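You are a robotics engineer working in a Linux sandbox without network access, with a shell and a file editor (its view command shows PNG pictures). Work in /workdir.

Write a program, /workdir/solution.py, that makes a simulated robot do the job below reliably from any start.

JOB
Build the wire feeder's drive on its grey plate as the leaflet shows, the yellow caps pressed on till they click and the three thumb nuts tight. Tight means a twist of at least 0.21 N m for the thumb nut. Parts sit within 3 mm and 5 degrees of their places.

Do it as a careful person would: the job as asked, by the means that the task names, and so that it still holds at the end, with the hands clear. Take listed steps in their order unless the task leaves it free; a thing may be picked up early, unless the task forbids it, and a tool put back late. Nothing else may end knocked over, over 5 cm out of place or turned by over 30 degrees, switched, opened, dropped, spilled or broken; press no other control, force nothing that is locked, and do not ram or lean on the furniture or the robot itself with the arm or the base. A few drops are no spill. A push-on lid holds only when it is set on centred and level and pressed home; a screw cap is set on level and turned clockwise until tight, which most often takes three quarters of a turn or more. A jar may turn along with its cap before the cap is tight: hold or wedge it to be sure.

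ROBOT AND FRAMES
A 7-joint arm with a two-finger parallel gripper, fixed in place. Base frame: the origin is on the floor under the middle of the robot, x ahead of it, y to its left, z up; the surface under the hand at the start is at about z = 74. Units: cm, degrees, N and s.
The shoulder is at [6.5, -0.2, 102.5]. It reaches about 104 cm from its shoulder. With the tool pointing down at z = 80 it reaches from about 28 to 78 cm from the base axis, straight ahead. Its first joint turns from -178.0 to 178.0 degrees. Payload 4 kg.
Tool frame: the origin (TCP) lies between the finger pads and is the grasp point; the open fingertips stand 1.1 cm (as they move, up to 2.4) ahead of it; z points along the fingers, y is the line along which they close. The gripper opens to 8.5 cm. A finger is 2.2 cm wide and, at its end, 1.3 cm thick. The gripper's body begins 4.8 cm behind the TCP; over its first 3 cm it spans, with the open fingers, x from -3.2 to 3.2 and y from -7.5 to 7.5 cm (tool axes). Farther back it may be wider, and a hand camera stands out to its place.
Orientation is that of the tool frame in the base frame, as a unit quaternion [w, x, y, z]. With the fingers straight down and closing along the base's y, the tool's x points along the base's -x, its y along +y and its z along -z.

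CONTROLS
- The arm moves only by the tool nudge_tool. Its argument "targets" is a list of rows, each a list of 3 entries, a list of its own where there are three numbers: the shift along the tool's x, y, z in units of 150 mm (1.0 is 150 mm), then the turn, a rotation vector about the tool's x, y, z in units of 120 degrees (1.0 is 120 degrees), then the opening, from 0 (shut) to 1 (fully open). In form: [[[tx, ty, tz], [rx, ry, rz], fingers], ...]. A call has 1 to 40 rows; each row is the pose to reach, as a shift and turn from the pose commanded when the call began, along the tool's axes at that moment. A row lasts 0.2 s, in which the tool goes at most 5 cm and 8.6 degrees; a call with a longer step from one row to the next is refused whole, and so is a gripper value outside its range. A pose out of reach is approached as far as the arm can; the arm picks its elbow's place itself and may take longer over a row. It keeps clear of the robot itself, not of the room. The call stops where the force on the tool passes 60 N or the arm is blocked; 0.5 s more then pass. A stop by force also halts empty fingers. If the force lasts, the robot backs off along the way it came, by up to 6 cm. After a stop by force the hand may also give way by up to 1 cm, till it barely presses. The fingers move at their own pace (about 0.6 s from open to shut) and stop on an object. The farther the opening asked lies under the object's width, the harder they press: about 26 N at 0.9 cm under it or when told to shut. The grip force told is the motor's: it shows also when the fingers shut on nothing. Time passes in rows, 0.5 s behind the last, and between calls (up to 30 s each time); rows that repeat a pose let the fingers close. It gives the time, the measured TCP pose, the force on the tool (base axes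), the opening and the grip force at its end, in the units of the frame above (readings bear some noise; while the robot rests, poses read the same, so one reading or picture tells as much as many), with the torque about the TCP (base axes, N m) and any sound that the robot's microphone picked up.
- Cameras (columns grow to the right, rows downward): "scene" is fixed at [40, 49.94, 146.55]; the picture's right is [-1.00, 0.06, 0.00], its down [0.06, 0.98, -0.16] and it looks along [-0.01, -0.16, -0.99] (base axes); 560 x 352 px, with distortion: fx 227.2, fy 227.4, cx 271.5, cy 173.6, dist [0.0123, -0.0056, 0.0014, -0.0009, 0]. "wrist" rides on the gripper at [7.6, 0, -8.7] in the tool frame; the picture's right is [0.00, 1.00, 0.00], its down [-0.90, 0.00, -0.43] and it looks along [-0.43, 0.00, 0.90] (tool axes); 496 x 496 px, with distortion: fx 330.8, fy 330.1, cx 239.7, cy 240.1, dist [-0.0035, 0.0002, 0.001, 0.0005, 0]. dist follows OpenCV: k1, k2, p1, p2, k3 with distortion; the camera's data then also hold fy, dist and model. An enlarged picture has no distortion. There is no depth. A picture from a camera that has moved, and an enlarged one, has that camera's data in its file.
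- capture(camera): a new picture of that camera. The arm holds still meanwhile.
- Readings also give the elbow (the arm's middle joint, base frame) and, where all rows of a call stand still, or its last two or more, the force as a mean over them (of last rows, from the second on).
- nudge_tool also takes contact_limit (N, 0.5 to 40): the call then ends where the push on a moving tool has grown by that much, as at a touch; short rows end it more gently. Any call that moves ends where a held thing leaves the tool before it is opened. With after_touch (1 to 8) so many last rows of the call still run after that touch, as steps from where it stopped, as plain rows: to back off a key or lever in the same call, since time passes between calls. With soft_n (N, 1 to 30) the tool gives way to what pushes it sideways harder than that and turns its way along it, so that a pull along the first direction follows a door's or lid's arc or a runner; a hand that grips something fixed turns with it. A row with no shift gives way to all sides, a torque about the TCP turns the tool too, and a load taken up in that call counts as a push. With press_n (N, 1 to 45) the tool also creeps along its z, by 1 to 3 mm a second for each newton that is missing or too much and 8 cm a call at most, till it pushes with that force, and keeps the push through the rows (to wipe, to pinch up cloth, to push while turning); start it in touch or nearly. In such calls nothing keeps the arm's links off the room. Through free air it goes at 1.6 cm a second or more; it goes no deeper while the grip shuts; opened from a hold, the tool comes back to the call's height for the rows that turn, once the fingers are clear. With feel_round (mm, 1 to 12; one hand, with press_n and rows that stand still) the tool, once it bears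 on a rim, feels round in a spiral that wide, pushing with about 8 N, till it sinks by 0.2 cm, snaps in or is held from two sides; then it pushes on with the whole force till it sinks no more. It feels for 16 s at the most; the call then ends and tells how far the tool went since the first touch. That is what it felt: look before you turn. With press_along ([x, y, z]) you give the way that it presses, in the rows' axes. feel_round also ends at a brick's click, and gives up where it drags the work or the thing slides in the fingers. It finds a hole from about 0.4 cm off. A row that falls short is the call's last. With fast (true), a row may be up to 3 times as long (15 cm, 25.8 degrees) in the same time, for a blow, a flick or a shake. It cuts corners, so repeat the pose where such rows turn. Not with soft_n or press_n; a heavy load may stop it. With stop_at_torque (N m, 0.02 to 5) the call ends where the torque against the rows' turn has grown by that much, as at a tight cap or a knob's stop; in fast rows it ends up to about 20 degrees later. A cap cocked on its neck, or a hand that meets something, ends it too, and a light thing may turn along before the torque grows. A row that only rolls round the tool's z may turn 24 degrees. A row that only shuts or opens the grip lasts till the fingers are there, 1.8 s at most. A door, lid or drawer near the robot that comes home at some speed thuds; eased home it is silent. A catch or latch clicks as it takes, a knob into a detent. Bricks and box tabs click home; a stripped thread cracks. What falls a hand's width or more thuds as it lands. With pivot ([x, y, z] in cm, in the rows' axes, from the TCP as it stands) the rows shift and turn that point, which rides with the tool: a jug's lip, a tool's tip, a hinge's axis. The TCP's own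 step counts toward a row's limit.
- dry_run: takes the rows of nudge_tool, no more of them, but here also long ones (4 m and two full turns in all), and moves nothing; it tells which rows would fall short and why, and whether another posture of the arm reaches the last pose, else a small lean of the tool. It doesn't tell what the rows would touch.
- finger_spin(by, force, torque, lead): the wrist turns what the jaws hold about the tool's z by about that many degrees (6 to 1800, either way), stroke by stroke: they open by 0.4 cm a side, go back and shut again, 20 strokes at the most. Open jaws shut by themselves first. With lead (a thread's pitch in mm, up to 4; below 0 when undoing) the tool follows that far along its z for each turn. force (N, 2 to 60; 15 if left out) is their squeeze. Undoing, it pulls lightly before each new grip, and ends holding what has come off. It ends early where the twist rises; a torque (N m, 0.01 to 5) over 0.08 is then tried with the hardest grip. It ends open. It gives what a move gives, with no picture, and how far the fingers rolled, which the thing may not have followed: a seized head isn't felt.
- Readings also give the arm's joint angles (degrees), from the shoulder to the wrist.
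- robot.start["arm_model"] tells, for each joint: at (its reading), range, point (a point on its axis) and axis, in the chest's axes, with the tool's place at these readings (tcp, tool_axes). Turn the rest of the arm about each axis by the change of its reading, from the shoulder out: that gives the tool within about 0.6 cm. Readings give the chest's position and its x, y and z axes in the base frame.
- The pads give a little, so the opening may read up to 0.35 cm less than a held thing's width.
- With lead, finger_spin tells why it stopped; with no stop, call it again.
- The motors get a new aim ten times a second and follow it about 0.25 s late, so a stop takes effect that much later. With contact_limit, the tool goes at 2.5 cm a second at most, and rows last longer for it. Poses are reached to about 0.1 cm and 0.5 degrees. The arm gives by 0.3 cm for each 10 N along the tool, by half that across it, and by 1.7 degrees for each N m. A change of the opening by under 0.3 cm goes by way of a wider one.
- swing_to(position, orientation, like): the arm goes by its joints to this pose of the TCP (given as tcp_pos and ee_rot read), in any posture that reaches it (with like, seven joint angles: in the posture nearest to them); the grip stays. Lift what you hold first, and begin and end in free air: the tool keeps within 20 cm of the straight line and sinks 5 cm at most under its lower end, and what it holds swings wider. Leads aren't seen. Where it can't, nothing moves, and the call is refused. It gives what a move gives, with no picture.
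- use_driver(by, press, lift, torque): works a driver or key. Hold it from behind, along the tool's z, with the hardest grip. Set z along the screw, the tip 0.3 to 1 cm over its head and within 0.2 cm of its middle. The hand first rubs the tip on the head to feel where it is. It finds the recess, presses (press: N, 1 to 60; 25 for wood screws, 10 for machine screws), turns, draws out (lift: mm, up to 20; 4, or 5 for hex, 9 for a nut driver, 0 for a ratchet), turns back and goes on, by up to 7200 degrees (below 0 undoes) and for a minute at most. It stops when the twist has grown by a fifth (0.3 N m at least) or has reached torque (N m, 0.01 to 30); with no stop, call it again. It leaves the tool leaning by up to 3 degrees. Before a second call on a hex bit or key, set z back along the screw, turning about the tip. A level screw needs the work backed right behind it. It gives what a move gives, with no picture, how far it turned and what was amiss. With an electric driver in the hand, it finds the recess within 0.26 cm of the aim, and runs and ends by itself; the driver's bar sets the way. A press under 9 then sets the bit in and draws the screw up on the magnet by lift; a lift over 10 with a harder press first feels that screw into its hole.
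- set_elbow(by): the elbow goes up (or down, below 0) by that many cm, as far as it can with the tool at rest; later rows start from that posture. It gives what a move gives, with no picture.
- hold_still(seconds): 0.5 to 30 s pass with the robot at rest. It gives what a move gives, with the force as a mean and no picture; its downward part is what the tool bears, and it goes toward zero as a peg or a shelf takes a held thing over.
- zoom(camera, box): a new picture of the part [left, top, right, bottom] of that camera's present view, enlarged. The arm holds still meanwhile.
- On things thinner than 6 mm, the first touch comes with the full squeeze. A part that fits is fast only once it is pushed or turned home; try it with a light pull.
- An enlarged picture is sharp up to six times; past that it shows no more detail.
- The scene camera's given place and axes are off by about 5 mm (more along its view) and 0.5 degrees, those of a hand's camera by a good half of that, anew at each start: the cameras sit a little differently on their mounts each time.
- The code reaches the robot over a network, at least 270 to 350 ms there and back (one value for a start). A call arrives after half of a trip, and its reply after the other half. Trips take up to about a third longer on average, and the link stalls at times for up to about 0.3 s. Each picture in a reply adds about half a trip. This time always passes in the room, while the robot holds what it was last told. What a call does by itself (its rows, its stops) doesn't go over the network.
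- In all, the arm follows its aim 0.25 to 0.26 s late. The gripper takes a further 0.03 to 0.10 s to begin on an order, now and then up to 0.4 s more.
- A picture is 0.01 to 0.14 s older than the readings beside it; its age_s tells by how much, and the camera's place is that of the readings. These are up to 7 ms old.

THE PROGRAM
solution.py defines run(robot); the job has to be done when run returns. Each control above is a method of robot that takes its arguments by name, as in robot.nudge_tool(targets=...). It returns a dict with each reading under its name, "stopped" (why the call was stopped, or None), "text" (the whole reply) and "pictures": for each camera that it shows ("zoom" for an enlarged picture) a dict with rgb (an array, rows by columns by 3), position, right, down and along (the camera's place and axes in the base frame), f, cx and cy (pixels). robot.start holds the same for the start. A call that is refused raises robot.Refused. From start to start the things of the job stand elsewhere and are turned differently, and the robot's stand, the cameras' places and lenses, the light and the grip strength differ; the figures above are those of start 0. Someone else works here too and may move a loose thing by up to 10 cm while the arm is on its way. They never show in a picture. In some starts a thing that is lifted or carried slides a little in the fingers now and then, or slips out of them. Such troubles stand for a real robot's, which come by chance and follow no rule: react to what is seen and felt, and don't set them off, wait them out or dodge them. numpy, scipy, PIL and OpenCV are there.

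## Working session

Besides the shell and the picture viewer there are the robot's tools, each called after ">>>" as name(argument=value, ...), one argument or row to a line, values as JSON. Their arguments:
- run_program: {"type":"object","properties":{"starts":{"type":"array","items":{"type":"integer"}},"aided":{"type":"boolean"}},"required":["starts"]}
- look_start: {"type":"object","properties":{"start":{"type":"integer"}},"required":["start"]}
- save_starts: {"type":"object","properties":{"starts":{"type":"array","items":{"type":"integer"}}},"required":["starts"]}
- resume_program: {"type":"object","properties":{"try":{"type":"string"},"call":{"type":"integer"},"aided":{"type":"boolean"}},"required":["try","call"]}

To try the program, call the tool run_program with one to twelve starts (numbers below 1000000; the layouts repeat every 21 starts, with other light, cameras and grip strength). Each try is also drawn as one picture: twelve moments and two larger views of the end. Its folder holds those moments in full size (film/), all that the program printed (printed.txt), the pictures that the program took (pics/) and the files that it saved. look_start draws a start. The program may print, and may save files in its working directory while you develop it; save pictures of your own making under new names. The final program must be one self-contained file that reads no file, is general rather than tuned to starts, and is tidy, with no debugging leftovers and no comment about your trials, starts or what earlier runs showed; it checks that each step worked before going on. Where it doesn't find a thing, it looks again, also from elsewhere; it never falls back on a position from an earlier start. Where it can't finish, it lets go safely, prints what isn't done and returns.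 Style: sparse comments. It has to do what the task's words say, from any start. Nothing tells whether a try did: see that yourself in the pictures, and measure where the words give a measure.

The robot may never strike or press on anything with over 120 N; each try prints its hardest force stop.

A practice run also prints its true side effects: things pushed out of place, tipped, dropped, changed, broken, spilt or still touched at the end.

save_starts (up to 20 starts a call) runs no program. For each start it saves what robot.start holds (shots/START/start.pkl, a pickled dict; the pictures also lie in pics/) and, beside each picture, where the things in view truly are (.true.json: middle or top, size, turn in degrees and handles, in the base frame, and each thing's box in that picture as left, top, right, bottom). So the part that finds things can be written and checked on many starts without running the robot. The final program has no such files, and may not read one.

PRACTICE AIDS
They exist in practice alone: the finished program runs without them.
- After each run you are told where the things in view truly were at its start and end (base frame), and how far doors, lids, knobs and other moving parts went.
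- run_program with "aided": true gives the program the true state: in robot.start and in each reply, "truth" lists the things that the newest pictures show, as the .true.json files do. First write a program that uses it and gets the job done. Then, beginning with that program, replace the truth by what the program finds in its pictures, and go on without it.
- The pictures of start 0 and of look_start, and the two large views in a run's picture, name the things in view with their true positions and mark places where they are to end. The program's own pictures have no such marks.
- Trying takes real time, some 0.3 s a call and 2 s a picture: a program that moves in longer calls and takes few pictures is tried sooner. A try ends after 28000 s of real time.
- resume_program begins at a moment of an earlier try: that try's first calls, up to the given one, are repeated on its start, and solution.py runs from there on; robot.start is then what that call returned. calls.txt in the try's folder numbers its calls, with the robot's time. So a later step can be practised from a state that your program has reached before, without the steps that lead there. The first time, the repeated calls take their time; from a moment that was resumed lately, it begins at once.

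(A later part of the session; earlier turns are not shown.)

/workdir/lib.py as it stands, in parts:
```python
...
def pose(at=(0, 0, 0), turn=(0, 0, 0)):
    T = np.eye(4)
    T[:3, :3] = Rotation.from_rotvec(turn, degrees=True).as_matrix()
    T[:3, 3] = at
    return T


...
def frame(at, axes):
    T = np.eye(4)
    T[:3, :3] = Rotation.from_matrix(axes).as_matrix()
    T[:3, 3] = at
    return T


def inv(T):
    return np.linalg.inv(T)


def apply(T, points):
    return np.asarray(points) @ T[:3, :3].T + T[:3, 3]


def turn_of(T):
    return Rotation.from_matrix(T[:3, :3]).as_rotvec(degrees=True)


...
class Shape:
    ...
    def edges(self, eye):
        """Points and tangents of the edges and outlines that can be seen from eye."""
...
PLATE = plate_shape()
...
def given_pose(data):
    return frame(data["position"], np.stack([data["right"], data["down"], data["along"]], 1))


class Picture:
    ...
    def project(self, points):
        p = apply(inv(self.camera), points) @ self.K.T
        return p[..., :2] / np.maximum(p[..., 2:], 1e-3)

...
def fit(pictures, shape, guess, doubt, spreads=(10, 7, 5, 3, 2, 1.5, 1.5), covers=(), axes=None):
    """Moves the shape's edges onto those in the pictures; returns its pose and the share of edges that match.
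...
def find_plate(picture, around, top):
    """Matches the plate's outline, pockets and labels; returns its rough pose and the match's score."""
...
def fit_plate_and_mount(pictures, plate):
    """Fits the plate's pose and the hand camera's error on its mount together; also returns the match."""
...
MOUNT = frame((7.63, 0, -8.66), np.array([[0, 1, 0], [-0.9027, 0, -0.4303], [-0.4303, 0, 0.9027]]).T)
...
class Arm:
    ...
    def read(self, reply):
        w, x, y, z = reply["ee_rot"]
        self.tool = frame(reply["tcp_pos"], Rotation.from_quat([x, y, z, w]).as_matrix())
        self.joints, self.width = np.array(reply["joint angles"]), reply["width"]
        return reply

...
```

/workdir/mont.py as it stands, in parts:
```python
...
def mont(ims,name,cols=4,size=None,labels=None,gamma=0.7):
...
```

```bash
cd /workdir && cat src/c_vision.py src/d_kin.py src/e_arm.py tmp/exp.py
```

```text
# ---------------------------------------------------------------- pictures

def given_pose(data):
    return frame(data["position"], np.stack([data["right"], data["down"], data["along"]], 1))


class Picture:
    def __init__(self, data, camera, tool=None, width=None):
        self.rgb, self.camera, self.tool, self.width = data["rgb"], camera, tool, width
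        self.K = np.array([[data["f"], 0, data["cx"]], [0, data["f"], data["cy"]], [0, 0, 1]])
        self.smooth = cv2.GaussianBlur(np.sqrt(self.rgb.astype(np.float32) / 255), (0, 0), 0.9)

    @property
    def eye(self):
        return self.camera[:3, 3]

    def project(self, points):
        p = apply(inv(self.camera), points) @ self.K.T
        return p[..., :2] / np.maximum(p[..., 2:], 1e-3)

    def inside(self, uv, border=4):
        return ((uv > border) & (uv < np.array(self.rgb.shape[1::-1]) - 1 - border)).all(-1)

    def locate(self, uv, z):
        """Where the rays through these pixels meet the level z."""
        rays = np.c_[uv, np.ones(len(uv))] @ (self.camera[:3, :3] @ inv(self.K)).T
        return self.eye + rays * ((z - self.eye[2]) / np.minimum(rays[:, 2:], -1e-3))

    def from_above(self, image, T, half, density, flags=cv2.INTER_LINEAR):
        """The image redrawn on the x-y plane of T, 2 * half wide, with density pixels to the cm."""
        grid = np.array([[1 / density, 0, -half], [0, 1 / density, -half], [0, 0, 0], [0, 0, 1]])
        warp = self.K @ (inv(self.camera) @ T @ grid)[:3]
        size = (round(2 * half * density) + 1,) * 2
        return cv2.warpPerspective(image, warp, size, flags=flags | cv2.WARP_INVERSE_MAP)

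    def nearest_edges(self, uv, normals, spread):
        """How far along each normal the likeliest edge lies, and how clear it is (0 to 1)."""
        reach = int(2.5 * spread + 2)
        steps = np.arange(-reach, reach + 0.1, 0.5)
        profile = 0
        for aside in (-1.5, 0, 1.5):
            at = uv[:, None] + normals[:, None] * steps[:, None] + aside * normals[:, None, ::-1] * (-1, 1)
            at = at.astype(np.float32)
            profile += cv2.remap(self.smooth, at[..., 0], at[..., 1], cv2.INTER_CUBIC, None, cv2.BORDER_REPLICATE) / 3
        slope = np.linalg.norm(profile[:, 2:] - profile[:, :-2], axis=2)
        before, here, after = slope[:, :-2], slope[:, 1:-1], slope[:, 2:]
        merit = np.sqrt(here) * np.exp(-0.5 * (steps[2:-2] / spread) ** 2) * (here >= before) * (here > after)
        best = np.arange(len(uv)), merit.argmax(1)
        found = merit[best] > 0
        bend = np.minimum(before[best] - 2 * here[best] + after[best], -1e-9)
        offset = steps[2:-2][best[1]] + 0.25 * (before[best] - after[best]) / bend
        return offset * found, np.clip((here[best] - 0.007) / 0.025, 0, 1) * found


def edge_terms(picture, shape, T, spread, covers=()):
    """Pixel offsets of the shape's edges, their weights, and their slopes for a shift and turn in its own frame."""
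    points, tangents = shape.edges(apply(inv(T), picture.eye))
    seen = picture.inside(picture.project(apply(T, points)))
    for cover, place in covers:
        seen &= ~cover.hides(apply(inv(place) @ T, points), apply(inv(place), picture.eye), 0.08)
    points, tangents = points[seen], tangents[seen]
    if len(points) < 5:
        return np.zeros(0), np.zeros(0), np.zeros((0, 6))
    local = inv(picture.camera) @ T
    p, uv = apply(local, points), picture.project(apply(T, points))
    along = picture.project(apply(T, points + 0.01 * tangents)) - uv
    usable = np.linalg.norm(along, axis=1) > 0.003 * picture.K[0, 0] / p[:, 2]
    normals = unit(along)[:, ::-1] * (-1, 1)
    offsets, weights = picture.nearest_edges(uv, normals, spread)
    slope = np.c_[normals, -(normals * p[:, :2]).sum(1) / p[:, 2]] * picture.K[0, 0] / p[:, 2:] @ local[:3, :3]
    return offsets[usable], weights[usable], np.c_[slope, np.radians(np.cross(points, slope))][usable]


def robust_step(offsets, weights, slopes, spread, stiffness, drift):
    step = np.zeros(slopes.shape[1])
    scale = 0.5 * spread
    for _ in range(4):
        w = weights / (scale ** 2 + (offsets - slopes @ step) ** 2)
        step = np.linalg.solve(slopes.T @ (slopes * w[:, None]) + stiffness, slopes.T @ (w * offsets) - stiffness @ drift)
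    return step


def fit(pictures, shape, guess, doubt, spreads=(10, 7, 5, 3, 2, 1.5, 1.5), covers=(), axes=None):
    """Moves the shape's edges onto those in the pictures; returns its pose and the share of edges that match.

    doubt is how far the guess may be off: three shifts and three turns, along axes (the base's if none).
    """
    R = guess[:3, :3] if axes is None else axes.T @ guess[:3, :3]
    mix = np.kron(np.eye(2), R) / np.array(doubt, float)[:, None]
    T = guess
    for spread in spreads:
        offsets, weights, slopes = map(np.concatenate, zip(*(edge_terms(p, shape, T, spread, covers) for p in pictures)))
        if len(offsets) < 10:
            return T, 0.0
        moved = inv(guess) @ T
        step = robust_step(offsets, weights, slopes, spread, mix.T @ mix, np.r_[moved[:3, 3], turn_of(moved)])
        T = T @ pose(step[:3], step[3:])
    return T, float(np.mean(weights * (np.abs(offsets - slopes @ step) < 1.5)))


def find_plate(picture, around, top):
    """Matches the plate's outline, pockets and labels; returns its rough pose and the match's score."""
    density, half = 3.0, 45.0
    x, y = np.meshgrid(np.arange(-42, 43) / density, np.arange(-27, 40) / density)
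    on_plate = (np.abs(x) < 11.5) & (y > -6.5) & (y < 10.7)
    marks = 1.0 * ((np.abs(np.abs(x) - 9) < 2) & (np.abs(y + 5) < 0.7))
    marks -= 1.3 * ((np.abs(wrap(x, 8.3)) < 1) & (np.abs(y) < 1))
    marks = cv2.GaussianBlur(marks.astype(np.float32), (0, 0), 1.0)[9:-9, 9:-9]
    log = np.log(cv2.GaussianBlur(picture.rgb.astype(np.float32), (0, 0), 0.8) + 6)
    channels = np.dstack([log[..., 1], np.clip(log[..., 2] - log[..., 0], -0.5, 0.5), np.ones_like(log[..., 0])])
    best = None, -1.0
    for yaw in range(0, 360, 4):
        T = flat(*around[:2], top, yaw)
        grey, blue, shown = cv2.split(picture.from_above(channels, T, half, density))
        outline = cv2.matchTemplate(blue, on_plate.astype(np.float32), cv2.TM_CCOEFF_NORMED)
        detail = cv2.matchTemplate(grey, marks, cv2.TM_CCOEFF_NORMED)[9:-9, 9:-9]
        whole = cv2.erode(shown, np.ones(x.shape), anchor=(0, 0))[:len(outline), :outline.shape[1]] > 0.99
        _, score, _, (u, v) = cv2.minMaxLoc((outline + detail) / 2 * whole)
        if score > best[1]:
            best = T @ pose(((u + 42) / density - half, (v + 27) / density - half, 0)), score
    return best


def fit_plate_and_mount(pictures, plate):
    """Fits the plate's pose and the hand camera's error on its mount together; also returns the match."""
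    cameras = [p.camera for p in pictures]
    guess, error = plate, np.eye(4)
    stiffness = np.diag(1 / np.array([1, 1, 1, 0.01, 0.01, 2, 0.15, 0.15, 0.15, 0.15, 0.15, 0.15]) ** 2)
    for spread in (12, 9, 7, 5, 4, 3, 2, 2, 1.5, 1.5, 1.2):
        terms = []
        for picture, camera in zip(pictures, cameras):
            picture.camera = camera @ error
            offsets, weights, slopes = edge_terms(picture, PLATE, plate, spread)
            B = inv(plate) @ picture.camera
            R, lever = B[:3, :3], np.radians(np.cross(B[:3, 3], B[:3, :3].T).T)
            terms.append((offsets, weights, np.c_[slopes, -slopes @ np.block([[R, lever], [0 * R, R]])]))
        offsets, weights, slopes = map(np.concatenate, zip(*terms))
        moved = inv(guess) @ plate
        drift = np.r_[moved[:3, 3], turn_of(moved), error[:3, 3], turn_of(error)]
        step = robust_step(offsets, weights, slopes, spread, stiffness, drift)
        plate, error = plate @ pose(step[:3], step[3:6]), error @ pose(step[6:9], step[9:])
    return plate, error, float(np.mean(weights * (np.abs(offsets - slopes @ step) < 1.5)))
# ---------------------------------------------------------------- kinematics

def tool_axes(yaw, lean=0.0):
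    """Fingers down with the camera's side toward yaw; lean tips the fingers toward that side."""
    return flat(0, 0, 0, yaw) @ pose(turn=(0, -lean, 0)) @ np.diag([1.0, -1, -1, 1])


class Kinematics:
    def __init__(self, start):
        model = start["arm_model"]
        chest = frame(start["chest position"], np.array(start["chest axes"]).T)
        self.rest, self.range = np.array(model["at"]), np.array(model["range"])
        self.points = apply(chest, model["point"])
        self.axes = unit(model["axis"]) @ chest[:3, :3].T
        self.tool = chest @ frame(model["tcp"], np.array(model["tool_axes"]).T)
        self.shoulder = np.array([*self.points[0, :2], self.points[1, 2]])
        self.wrist = apply(inv(self.tool), self.points[5])
        self.span = norm(self.points[3] - self.points[1]) + norm(self.points[5] - self.points[3])

    def forward(self, q):
        """The tool's pose, and the point and axis of each joint."""
        turns = Rotation.from_rotvec(self.axes * (q - self.rest)[:, None], degrees=True).as_matrix()
        T, points, axes = np.eye(4), [], []
        for R, point, axis in zip(turns, self.points, self.axes):
            points.append(apply(T, point))
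            axes.append(T[:3, :3] @ axis)
            T[:3, 3] += T[:3, :3] @ (point - R @ point)
            T[:3, :3] = T[:3, :3] @ R
        return T @ self.tool, np.array(points), np.array(axes)

    def bearing(self, point):
        return heading(point - self.shoulder)

    def in_reach(self, T):
        return 30 < norm(apply(T, self.wrist) - self.shoulder) < self.span - 1.0

    def solve(self, T):
        """Joint angles for T with the elbow up and the wrist well bent, or None."""
        if not self.in_reach(T):
            return None
        bearing = self.bearing(apply(T, self.wrist))
        q = np.array([bearing, 40, 0, 70, 0, 70, wrap(heading(T[:3, 0]) - bearing)], float)
        free = [0, 1, 3, 4, 5, 6]
        for _ in range(40):
            now, points, axes = self.forward(q)
            error = np.r_[T[:3, 3] - now[:3, 3], 30 * np.radians(turn_of(T @ inv(now)))]
            if norm(error) < 0.01:
                fits = (q > self.range[:, 0] + 6).all() and (q < self.range[:, 1] - 6).all()
                return q if fits and q[5] > 15 and abs(q[4]) < 110 else None
            J = np.c_[np.cross(axes, now[:3, 3] - points), 30 * axes][free].T
            step = np.degrees(np.linalg.solve(J.T @ J + 0.3 * np.eye(6), J.T @ error))
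            q[free] += step * min(1.0, 20 / np.abs(step).max())
        return None
# ---------------------------------------------------------------- the arm

MOUNT = frame((7.63, 0, -8.66), np.array([[0, 1, 0], [-0.9027, 0, -0.4303], [-0.4303, 0, 0.9027]]).T)
FULL_OPENING = 8.5


def view_from(target, distance, yaw, lean):
    """The tool's pose at which the hand camera looks at target from that distance."""
    camera = tool_axes(yaw, lean) @ pose(turn=turn_of(MOUNT))
    return shifted(camera, target - distance * camera[:3, 2]) @ inv(MOUNT)


class Arm:
    def __init__(self, robot):
        self.robot, self.kin = robot, Kinematics(robot.start)
        self.lens = robot.start["pictures"]["wrist"]
        self.read(robot.start)
        self.aim, self.opening = self.tool, FULL_OPENING
        self.bias, self.mount_error = np.zeros(6), np.eye(4)

    def read(self, reply):
        w, x, y, z = reply["ee_rot"]
        self.tool = frame(reply["tcp_pos"], Rotation.from_quat([x, y, z, w]).as_matrix())
        self.joints, self.width = np.array(reply["joint angles"]), reply["width"]
        return reply

    def settle(self, reply, goal):
        self.read(reply)
        arrived = not reply["stopped"] and norm((self.tool - goal)[:3, 3]) < 0.4
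        self.aim = goal if arrived and norm(turn_of(inv(goal) @ self.tool)) < 1.5 else self.tool
        return reply

    def row(self, T):
        step = inv(self.aim) @ T
        return [(step[:3, 3] / 15).tolist(), (turn_of(step) / 120).tolist(), min(1.0, self.opening / FULL_OPENING)]

    def move(self, *goals, opening=None, pace=4.0, rest=0, **options):
        """Straight lines through the goals; pace is the length of a row in cm."""
        if opening is not None:
            self.opening = opening
        rows, at = [], self.aim
        for goal in goals:
            step = inv(at) @ goal
            n = max(1, math.ceil(norm(step[:3, 3]) / pace), math.ceil(norm(turn_of(step)) / 8))
            rows += [self.row(at @ pose(step[:3, 3] * k / n, turn_of(step) * k / n)) for k in range(1, n + 1)]
            at = goal
        return self.settle(self.robot.nudge_tool(targets=rows + rows[-1:] * rest, **options), at)

    def grip(self, opening):
        return self.move(self.aim, opening=opening, rest=1)

    def swing(self, T, joints):
        x, y, z, w = Rotation.from_matrix(T[:3, :3]).as_quat().tolist()
        reply = self.robot.swing_to(position=T[:3, 3].tolist(), orientation=[w, x, y, z], like=joints.tolist())
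        return self.settle(reply, T)

    def unbiased(self, data):
        camera = given_pose(data)
        return frame(camera[:3, 3] - self.bias[:3], inv(pose(turn=self.bias[3:]))[:3, :3] @ camera[:3, :3])

    def look(self, points=None):
        """An enlarged picture of the points, or of the whole view. Its camera data also refine the tool's pose."""
        size = self.lens["rgb"].shape[0]
        low, side = np.zeros(2), size
        if points is not None:
            p = apply(inv(self.tool @ MOUNT @ self.mount_error), points)
            uv = p[:, :2] / np.maximum(p[:, 2:], 1) * self.lens["f"] + (self.lens["cx"], self.lens["cy"])
            uv = uv.clip(0, size)
            side = float(np.clip(np.ptp(uv, axis=0).max(), size / 6, size))
            low = ((uv.min(0) + uv.max(0) - side) / 2).clip(0, size - side)
        data = self.robot.zoom(camera="wrist", box=[*low.tolist(), *(low + side).tolist()])["pictures"]["zoom"]
        camera = self.unbiased(data)
        picture = Picture(data, camera @ self.mount_error, camera @ inv(MOUNT), self.width)
        picture.data, picture.read = data, self.tool
        return picture

    def calibrate(self, pictures, plate):
        """Finds the camera data's offset from the readings, then the mount's error; returns the plate and match."""
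        pairs = [(given_pose(p.data), p.read @ MOUNT) for p in pictures]
        self.bias = np.mean([np.r_[(a - b)[:3, 3], turn_of(a @ inv(b))] for a, b in pairs], axis=0)
        for picture in pictures:
            picture.camera = self.unbiased(picture.data)
        plate, self.mount_error, match = fit_plate_and_mount(pictures, plate)
        return plate, match
import pickle, time
def run(robot):
    np.set_printoptions(precision=3, suppress=True, linewidth=200)
    a = Arm(robot); K = a.kin; log = []; truth = []
    zoom = robot.zoom
    class Spy:
        start = robot.start
        def __getattr__(s, n): return getattr(robot, n)
        def zoom(s, **k):
            r = robot.zoom(**k); truth[:] = r.get('truth', []); return r
    a.robot = Spy()
    def keep(tag, p): log.append(dict(tag=tag, data=p.data, camera=p.camera, tool=p.tool, read=p.read, width=p.width, truth=list(truth)))
    sc = robot.start['pictures']['scene']; P = Picture(sc, given_pose(sc))
    plate, score = find_plate(P, P.locate([[sc['cx'], sc['cy']]], 78)[0], 81)
    ahead = heading(plate[:3, 1]); pics = []
    for yaw, lean, d in [(-90, 0, 24), (0, 25, 32), (0, 0, 24), (90, 0, 24), (50, 35, 28)]:
        T = view_from(apply(plate, (0, 0.5, 0)), d, ahead + yaw, lean); q = K.solve(T)
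        if q is None: print('no ik', yaw, lean); continue
        a.swing(T, q)
        pics.append(a.look(apply(plate, [(x, y, 0) for x in (-11.5, 11.5) for y in (-6.5, 8)]))); keep('plate', pics[-1])
    t = time.time()
    plate, match = a.calibrate(pics, plate)
    print(plate[:3, 3], turn_of(plate), a.bias, a.mount_error[:3, 3], turn_of(a.mount_error), match, time.time() - t)
    seen = []
    for x, y, lean in [(-36, 14, 30), (-36, -5, 12), (0, -12, 15), (0, 12, 28), (36, -5, 12), (36, 14, 30)]:
        for back in (0, 3, 6, 9, 12, 15, 18):
            eye = apply(plate, (x, y, 39)); az = K.bearing(eye); eye[:2] -= back * unit(eye - K.shoulder)[:2]
            T = view_from(eye, 0, ahead - x * 0.3, lean + back); q = K.solve(T)
            if q is not None: break
        else:
            print('no view', x, y); continue
        a.swing(T, q); p = a.look(); keep('survey', p)
        for th in list(truth):
            c = np.array(th['centre'])
            if th['name'] != 'leaflet' and all(norm(c - s) > 1 for s in seen) and p.inside(p.project(c), 25) and p.project(c)[1] < 280:
                seen.append(c); keep('part', a.look(c + np.array([(-6.5, -6.5, 0), (6.5, 6.5, 0), (-6.5, 6.5, 0), (6.5, -6.5, 0)]) @ plate[:3, :3].T))
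    print(len(seen))
    pickle.dump(dict(log=log, plate=plate), open('log.pkl', 'wb'))
```

```bash
cd /workdir && cat mont.py dev_fit.py && python3 -c "
import pickle
for s in (2,3,6,8,12,15):
    d=pickle.load(open(f'runs/009_start{s}/log.pkl','rb'))
    print(s,[ (l['tag'][0], l['data']['rgb'].shape[0]) for l in d['log']][:8], len(d['log']))
print(d['log'][0]['truth'][0]); print({k:v for k,v in d['log'][0]['data'].items() if k!='rgb'})
"
```

```text
import pickle,cv2,numpy as np
def mont(ims,name,cols=4,size=None,labels=None,gamma=0.7):
    out=[]
    for k,im in enumerate(ims):
        im=(255*(im/255.)**gamma).astype(np.uint8)
        if size: im=cv2.resize(im,(size,int(size*im.shape[0]/im.shape[1])),interpolation=cv2.INTER_AREA if size<im.shape[1] else cv2.INTER_CUBIC)
        im=np.ascontiguousarray(im)
        if labels is not None: cv2.putText(im,str(labels[k]),(4,18),0,0.55,(255,0,0),2 if len(str(labels[k]))<6 else 1)
        out.append(im)
    while len(out)%cols: out.append(out[0]*0)
    cv2.imwrite(name,np.vstack([np.hstack(out[k:k+cols]) for k in range(0,len(out),cols)])[:,:,::-1])
# development-only: bundle fit of shape parameters and poses to edges
import sys; sys.path.insert(0,'/workdir/src')
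from a_geom import *
import pickle
np.set_printoptions(precision=3,suppress=True,linewidth=200)
def campose(pic): return frame(pic['position'],np.stack([pic['right'],pic['down'],pic['along']],1))
def proj(pic,Pc):
    x=Pc[:,0]/Pc[:,2];y=Pc[:,1]/Pc[:,2]
    if 'dist' in pic:
        k1,k2,p1,p2,k3=pic['dist'];r2=x*x+y*y;s=1+k1*r2+k2*r2*r2
        x,y=x*s+2*p1*x*y+p2*(r2+2*x*x),y*s+p1*(r2+2*y*y)+2*p2*x*y
    return np.stack([pic['f']*x+pic['cx'],pic.get('fy',pic['f'])*y+pic['cy']],1)
def prep(pic):
    if 'img' not in pic: pic['img']=cv2.GaussianBlur(np.sqrt(pic['rgb'].astype(np.float32)/255),(0,0),0.8)
    return pic['img']
def search(pic,uv,n,sig):
    R=int(2.5*sig+2);s=np.arange(-R,R+.1,.5);t=np.stack([-n[:,1],n[:,0]],1)
    prof=0
    for o in (-1.5,0,1.5):
        q=(uv[:,None]+n[:,None]*s[None,:,None]+o*t[:,None]).astype(np.float32)
        prof=prof+cv2.remap(prep(pic),q[...,0],q[...,1],cv2.INTER_CUBIC,borderMode=cv2.BORDER_REPLICATE)/3
    g=np.linalg.norm(prof[:,2:]-prof[:,:-2],axis=2);s=s[1:-1]
    pk=(g[:,1:-1]>=g[:,:-2])&(g[:,1:-1]>g[:,2:])
    sc=np.where(pk,np.sqrt(g[:,1:-1])*np.exp(-.5*(s[1:-1]/sig)**2),0)
    k=sc.argmax(1)+1;i=np.arange(len(k))
    a,b,c=g[i,k-1],g[i,k],g[i,k+1]
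    off=s[k]+.25*(a-c)/np.minimum(a-2*b+c,-1e-9)*(sc.max(1)>0)
    w=np.clip((b-0.008)/0.03,0,1)*(sc.max(1)>0)
    H,W=pic['rgb'].shape[:2]
    w*=(uv[:,0]>4)&(uv[:,0]<W-5)&(uv[:,1]>4)&(uv[:,1]<H-5)
    return off,w
def overlay(pic,shape,T,scale=1,im=None,col=(0,255,0)):
    if im is None: im=cv2.resize(pic['rgb'],None,fx=scale,fy=scale,interpolation=cv2.INTER_CUBIC)
    p,t=shape.edges(inv(T)[:3,3])
    for u,v in proj(pic,apply(T,p)):
        if 0<=u<2000 and 0<=v<2000: cv2.circle(im,(int(((u+.5)*scale-.5)*16),int(((v+.5)*scale-.5)*16)),12,col,-1,cv2.LINE_AA,4)
    return im
def bundle(pics,make,par,free,poses,x0,prior,sigs=(8,6,4,3,2,2,1.5,1.5,1.2,1.2)):
    """make(par)->shape; poses(x)->list of part-in-camera; prior: sigma for x"""
    par=dict(par);x=np.array(x0,float);prior=np.array(prior,float);x00=x.copy();p00=np.array([par[k] for k in free])
    for sig in sigs:
        sh=make(par);alts=[make({**par,k:par[k]+2e-4}) for k in free]
        Ts=poses(x);Tx=[poses(x+1e-3*e) for e in np.eye(len(x))]
        Js=[];rs=[];ws=[];ids=[]
        for i,(pic,T) in enumerate(zip(pics,Ts)):
            eye=inv(T)[:3,3]
            def alle(s):
                h=s.hides;s.hides=lambda p,e:np.zeros(len(p),bool);o=s.edges(eye);s.hides=h;return o
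            p,t=alle(sh);vis=~sh.hides(p,eye)
            if 'occ' in pic:
                for osh,oT in pic['occ']: vis&=~osh.hides(apply(inv(oT)@T,p),inv(oT)[:3,3],0.1)
            P=p[vis];uv=proj(pic,apply(T,P));tt=proj(pic,apply(T,P+.01*t[vis]))-uv
            ok=np.linalg.norm(tt,axis=1)>0.003*pic['f']/apply(T,P)[:,2];tt=unit(tt);n=np.stack([-tt[:,1],tt[:,0]],1)
            off,w=search(pic,uv,n,sig);w*=ok
            J=np.zeros((len(P),len(x)+len(free)))
            for j in range(len(x)):
                if np.abs(Tx[j][i]-T).max()>1e-12: J[:,j]=((proj(pic,apply(Tx[j][i],P))-uv)*n).sum(1)/1e-3
            for j,s in enumerate(alts):
                q=alle(s)[0]
                if len(q)==len(p): J[:,len(x)+j]=((proj(pic,apply(T,q[vis]))-uv)*n).sum(1)/2e-4
            Js.append(J);rs.append(off);ws.append(w)
        J=np.vstack(Js);r=np.concatenate(rs);w=np.concatenate(ws)
        pw=np.concatenate([1/prior**2,np.full(len(free),1/0.3**2)]);cur=np.concatenate([x-x00,np.array([par[k] for k in free])-p00])
        d=np.zeros(J.shape[1])
        for it in range(4):
            e=r-J@d;W=w/(1+(e/(0.5*sig))**2)/(0.5*sig)**2
            A=J.T@(J*W[:,None])+np.diag(pw)
            d=np.linalg.solve(A,J.T@(W*r)-pw*cur)
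        x+=d[:len(x)]
        for j,k in enumerate(free): par[k]+=d[len(x)+j]
    e=r-J@d
    sd=np.sqrt(np.diag(np.linalg.inv(A)))
    return par,x,dict(med=np.median(np.abs(e[w>.5])),frac=(w*(np.abs(e)<1)).sum()/w.sum(),sd=sd)
2 [('p', 496), ('p', 496), ('p', 496), ('p', 496), ('p', 496), ('s', 496), ('p', 496), ('s', 496)] 26
3 [('p', 496), ('p', 496), ('p', 496), ('p', 496), ('p', 496), ('s', 496), ('p', 496), ('p', 496)] 27
6 [('p', 496), ('p', 496), ('p', 496), ('p', 496), ('p', 496), ('s', 496), ('s', 496), ('p', 496)] 27
8 [('p', 496), ('p', 496), ('p', 496), ('p', 496), ('p', 496), ('s', 496), ('p', 496), ('s', 496)] 27
12 [('p', 496), ('p', 496), ('p', 496), ('p', 496), ('p', 496), ('s', 496), ('p', 496), ('p', 496)] 27
15 [('p', 496), ('p', 496), ('p', 496), ('p', 496), ('p', 496), ('s', 496), ('p', 496), ('p', 496)] 27
{'name': 'brass pinion', 'centre': [55.0, 33.8, 75.3], 'size': [3.5, 3.5, 2.6], 'yaw': 94.0, 'tilt': 0, 'foot_top_z': [74.0, 76.6]}
{'position': array([ 46.28,   1.63, 102.57]), 'right': array([-9.995e-01,  2.950e-02,  9.000e-04]), 'down': array([0.0271, 0.9017, 0.4315]), 'along': array([ 0.012 ,  0.4314, -0.9022]), 'f': 544.6, 'cx': 255.8, 'cy': 300.6, 'age_s': 0.043}
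```

View /workdir/start0/pics/000_scene.png

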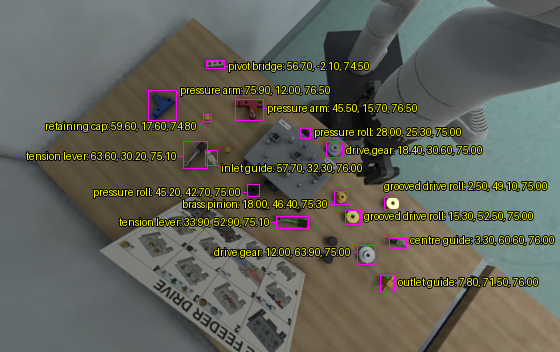

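```bash
cd /workdir && cat > tmp/v1.py <<'E'
import sys; sys.path.insert(0,'/workdir')
import pickle
from mont import *
ims=[];lab=[]
for s in (3,6,8,12):
    d=pickle.load(open(f'runs/009_start{s}/log.pkl','rb'))
    L=[l for l in d['log'] if l['tag']=='survey']
    for l in L: ims.append(l['data']['rgb']); lab.append(s)
    for k in range(6-len(L)): ims.append(ims[-1]*0); lab.append('')
mont(ims,'tmp/a.png',cols=6,size=320,labels=lab,gamma=0.8)
E
python3 tmp/v1.py
```

```text
(no output)
```

View /workdir/tmp/a.png

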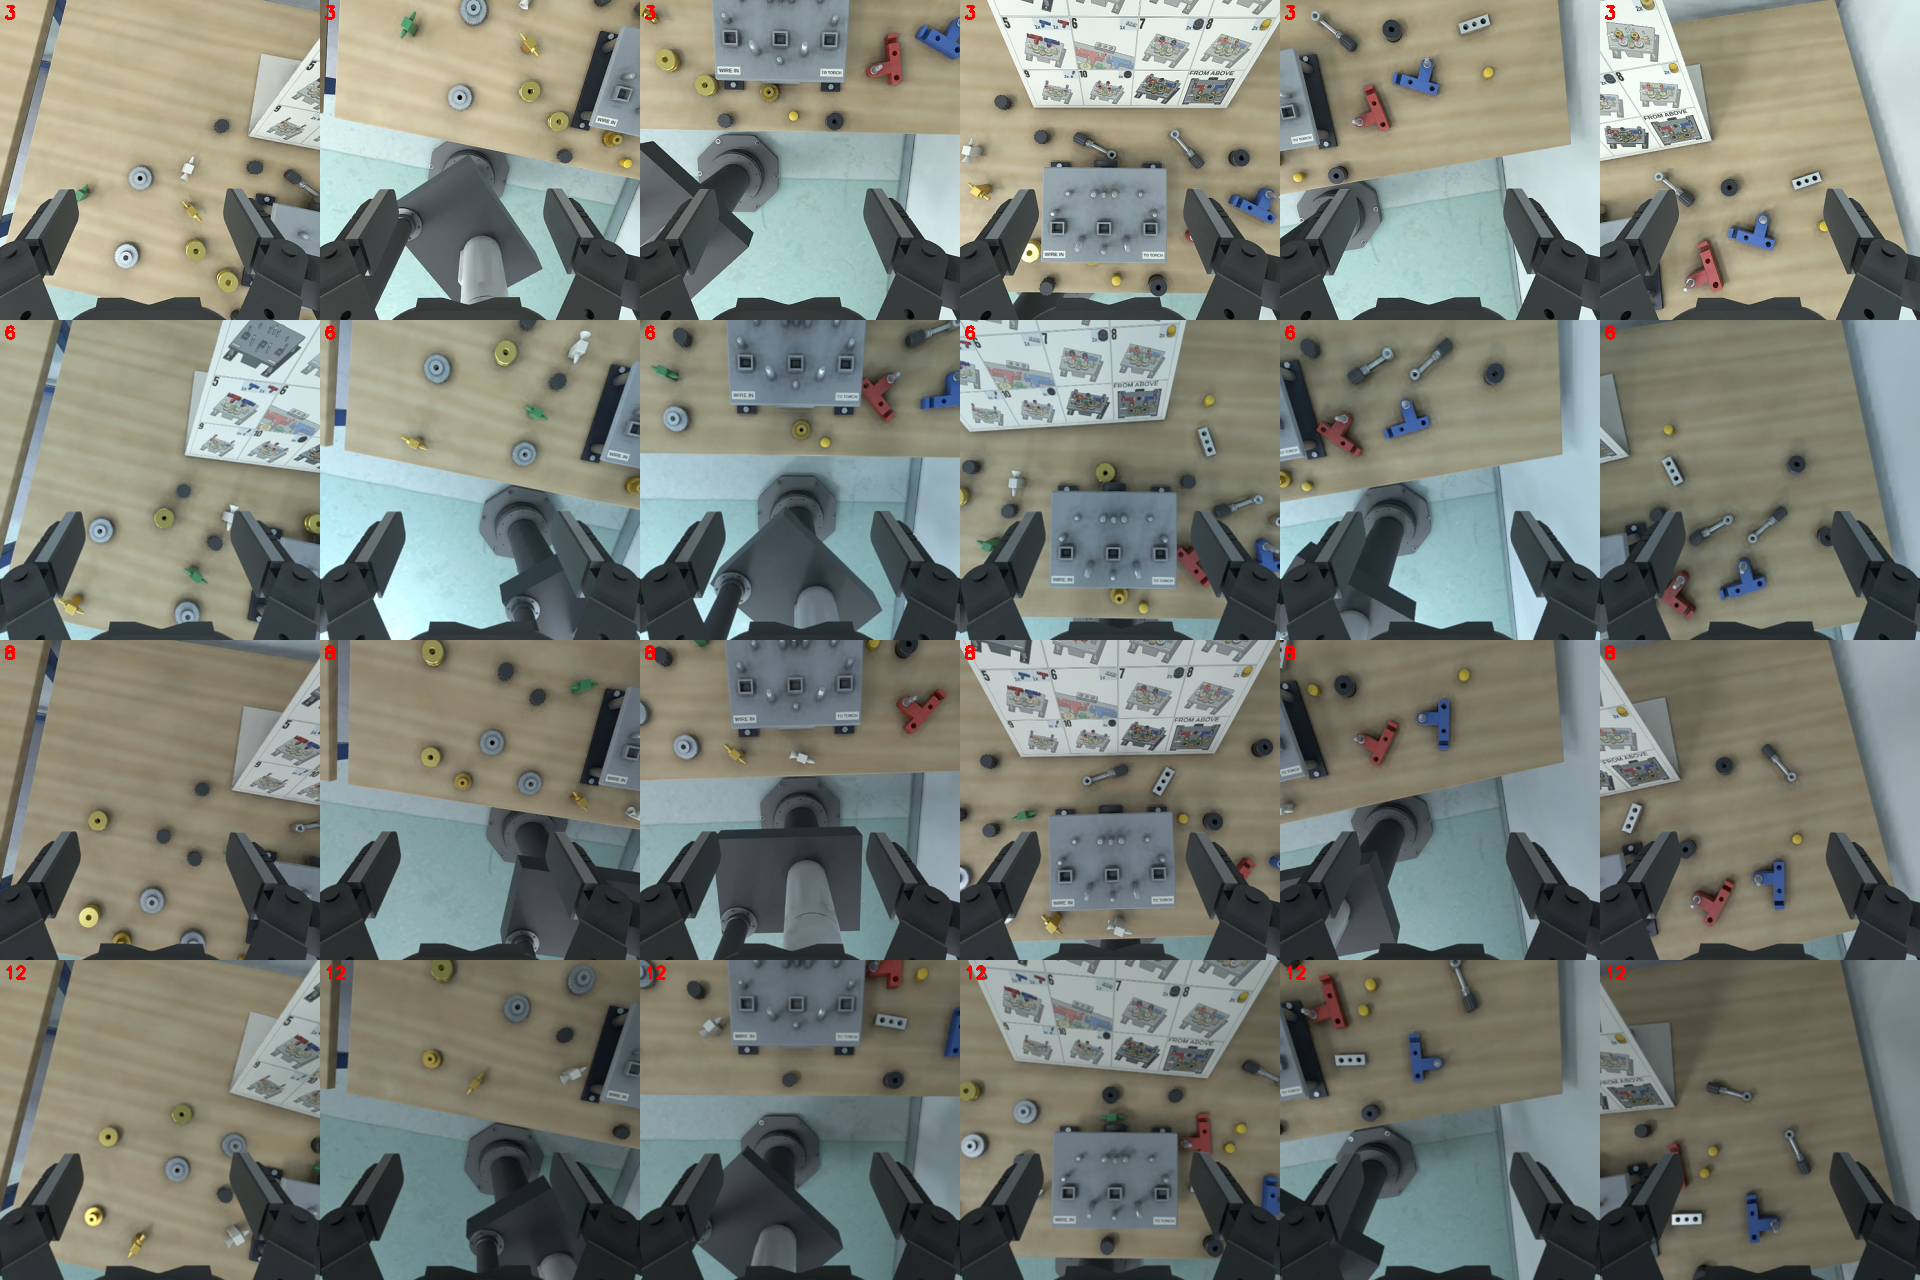

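```bash
cd /workdir && cat > tmp/v1.py <<'E'
import sys; sys.path.insert(0,'/workdir')
import pickle
from mont import *
ims=[];lab=[]
for s in (3,6,8,12):
    d=pickle.load(open(f'runs/009_start{s}/log.pkl','rb'))
    L=[l for l in d['log'] if l['tag']=='part']
    for l in L: ims.append(l['data']['rgb']); lab.append(s)
mont(ims,'tmp/a.png',cols=10,size=190,labels=lab,gamma=0.9)
E
python3 tmp/v1.py
```

```text
(no output)
```

View /workdir/tmp/a.png

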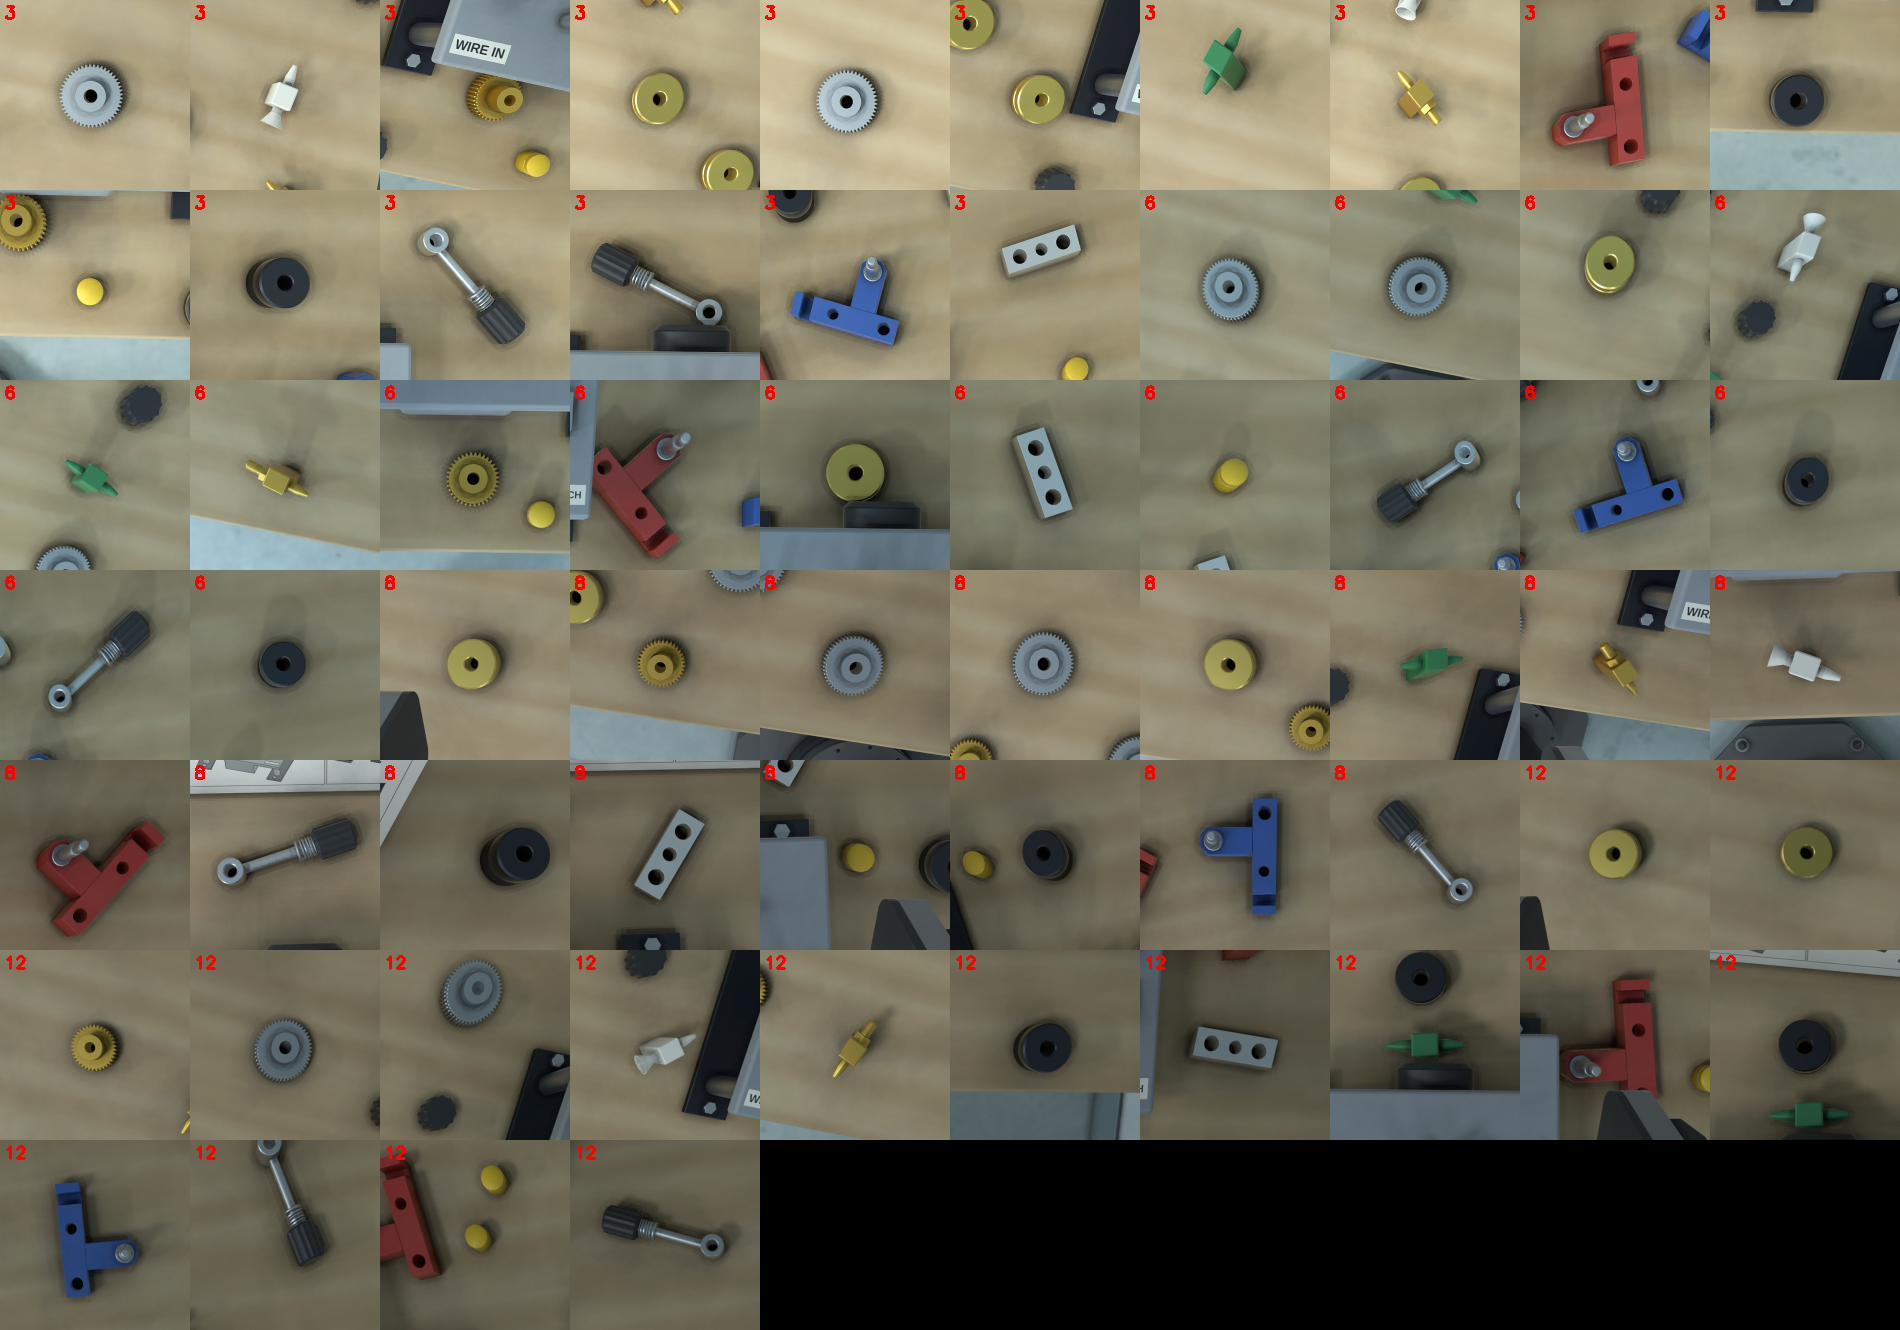

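```bash
cd /workdir && cat > dev.py <<'E'
import sys; sys.path.insert(0,'/workdir')
import pickle, time
from lib import *
from mont import mont
np.set_printoptions(precision=3,suppress=True,linewidth=200)
def draw(p,shape,T,im=None,col=(0,255,0),scale=1):
    if im is None: im=cv2.resize(p.rgb,None,fx=scale,fy=scale,interpolation=cv2.INTER_CUBIC)
    pts,_=shape.edges(apply(inv(T),p.eye))
    for u,v in p.project(apply(T,pts)):
        if -50<=u<2000 and -50<=v<2000: cv2.circle(im,(int(((u+.5)*scale-.5)*16),int(((v+.5)*scale-.5)*16)),12,col,-1,cv2.LINE_AA,4)
    return im
def topic(l):
    p=Picture(l['data'],l['camera'].copy(),l['tool'],l['width']); p.data,p.read=l['data'],l['read']; return p
E
cat > tmp/t2.py <<'E'
exec(open('/workdir/dev.py').read())
ims=[]
for s in (2,3,6,8,12,15):
    d=pickle.load(open(f'runs/009_start{s}/log.pkl','rb'))
    pics=[topic(l) for l in d['log'] if l['tag']=='plate']
    p=pics[1]
    t=time.time()
    T,score=find_plate(p,d['plate'][:3,3],81)
    T2,m=fit([p],PLATE,T,(1,1,0.7,0.01,0.01,3),spreads=(14,10,7,5,3,2,1.5))
    print(s,T[:3,3],turn_of(T),score,T2[:3,3],turn_of(T2),m,time.time()-t)
    pairs = [(given_pose(p.data), p.read @ MOUNT) for p in pics]
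    bias = np.mean([np.r_[(a - b)[:3, 3], turn_of(a @ inv(b))] for a, b in pairs], axis=0)
    for p in pics:
        c=given_pose(p.data); p.camera=frame(c[:3,3]-bias[:3],inv(pose(turn=bias[3:]))[:3,:3]@c[:3,:3])
    P,E,m=fit_plate_and_mount(pics,T2)
    print('   ',P[:3,3],turn_of(P),E[:3,3],turn_of(E),m,bias)
    if s in (3,8): ims+=[draw(p,PLATE,P) for p in pics]
mont(ims,'tmp/a.png',cols=5,size=390,gamma=0.9)
E
python3 tmp/t2.py
```

```text
2 [11.204  1.261 81.   ] [0. 0. 0.] 0.0 [11.204  1.261 81.   ] [0. 0. 0.] 0.0 1.0994760990142822
    [11.204  1.261 81.   ] [0. 0. 0.] [0. 0. 0.] [0. 0. 0.] nan [-0.069  0.046 -0.091  0.128 -0.016  0.002]
3 [ 22.758 -25.228  81.   ] [0. 0. 0.] 0.0 [ 22.758 -25.228  81.   ] [0. 0. 0.] 0.0 0.7084321975708008
    [ 22.758 -25.228  81.   ] [0. 0. 0.] [0. 0. 0.] [0. 0. 0.] nan [ 0.012  0.061 -0.071  0.091  0.011  0.038]
6 [ 7.859  4.614 81.   ] [0. 0. 0.] 0.0 [ 7.859  4.614 81.   ] [0. 0. 0.] 0.0 0.7076647281646729
    [ 7.859  4.614 81.   ] [0. 0. 0.] [0. 0. 0.] [0. 0. 0.] nan [ 0.079  0.011 -0.085  0.046  0.007  0.064]
8 [ 15.501 -34.699  81.   ] [0. 0. 0.] 0.0 [ 15.501 -34.699  81.   ] [0. 0. 0.] 0.0 0.6814620494842529
    [ 15.501 -34.699  81.   ] [0. 0. 0.] [0. 0. 0.] [0. 0. 0.] nan [ 0.019  0.065 -0.06   0.01  -0.053 -0.068]
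12 [14.739 -2.271 81.   ] [0. 0. 0.] 0.0 [14.739 -2.271 81.   ] [0. 0. 0.] 0.0 0.6994671821594238
    [14.739 -2.271 81.   ] [0. 0. 0.] [0. 0. 0.] [0. 0. 0.] nan [ 0.076 -0.013 -0.076 -0.026 -0.099  0.05 ]
15 [ 15.193 -24.46   81.   ] [0. 0. 0.] 0.0 [ 15.193 -24.46   81.   ] [0. 0. 0.] 0.0 0.6956703662872314
    [ 15.193 -24.46   81.   ] [0. 0. 0.] [0. 0. 0.] [0. 0. 0.] nan [ 0.067 -0.028 -0.067 -0.007 -0.013  0.039]
numpy/_core/fromnumeric.py:3860: RuntimeWarning: Mean of empty slice.
  return _methods._mean(a, axis=axis, dtype=dtype,
numpy/_core/_methods.py:144: RuntimeWarning: invalid value encountered in scalar divide
  ret = ret.dtype.type(ret / rcount)
```

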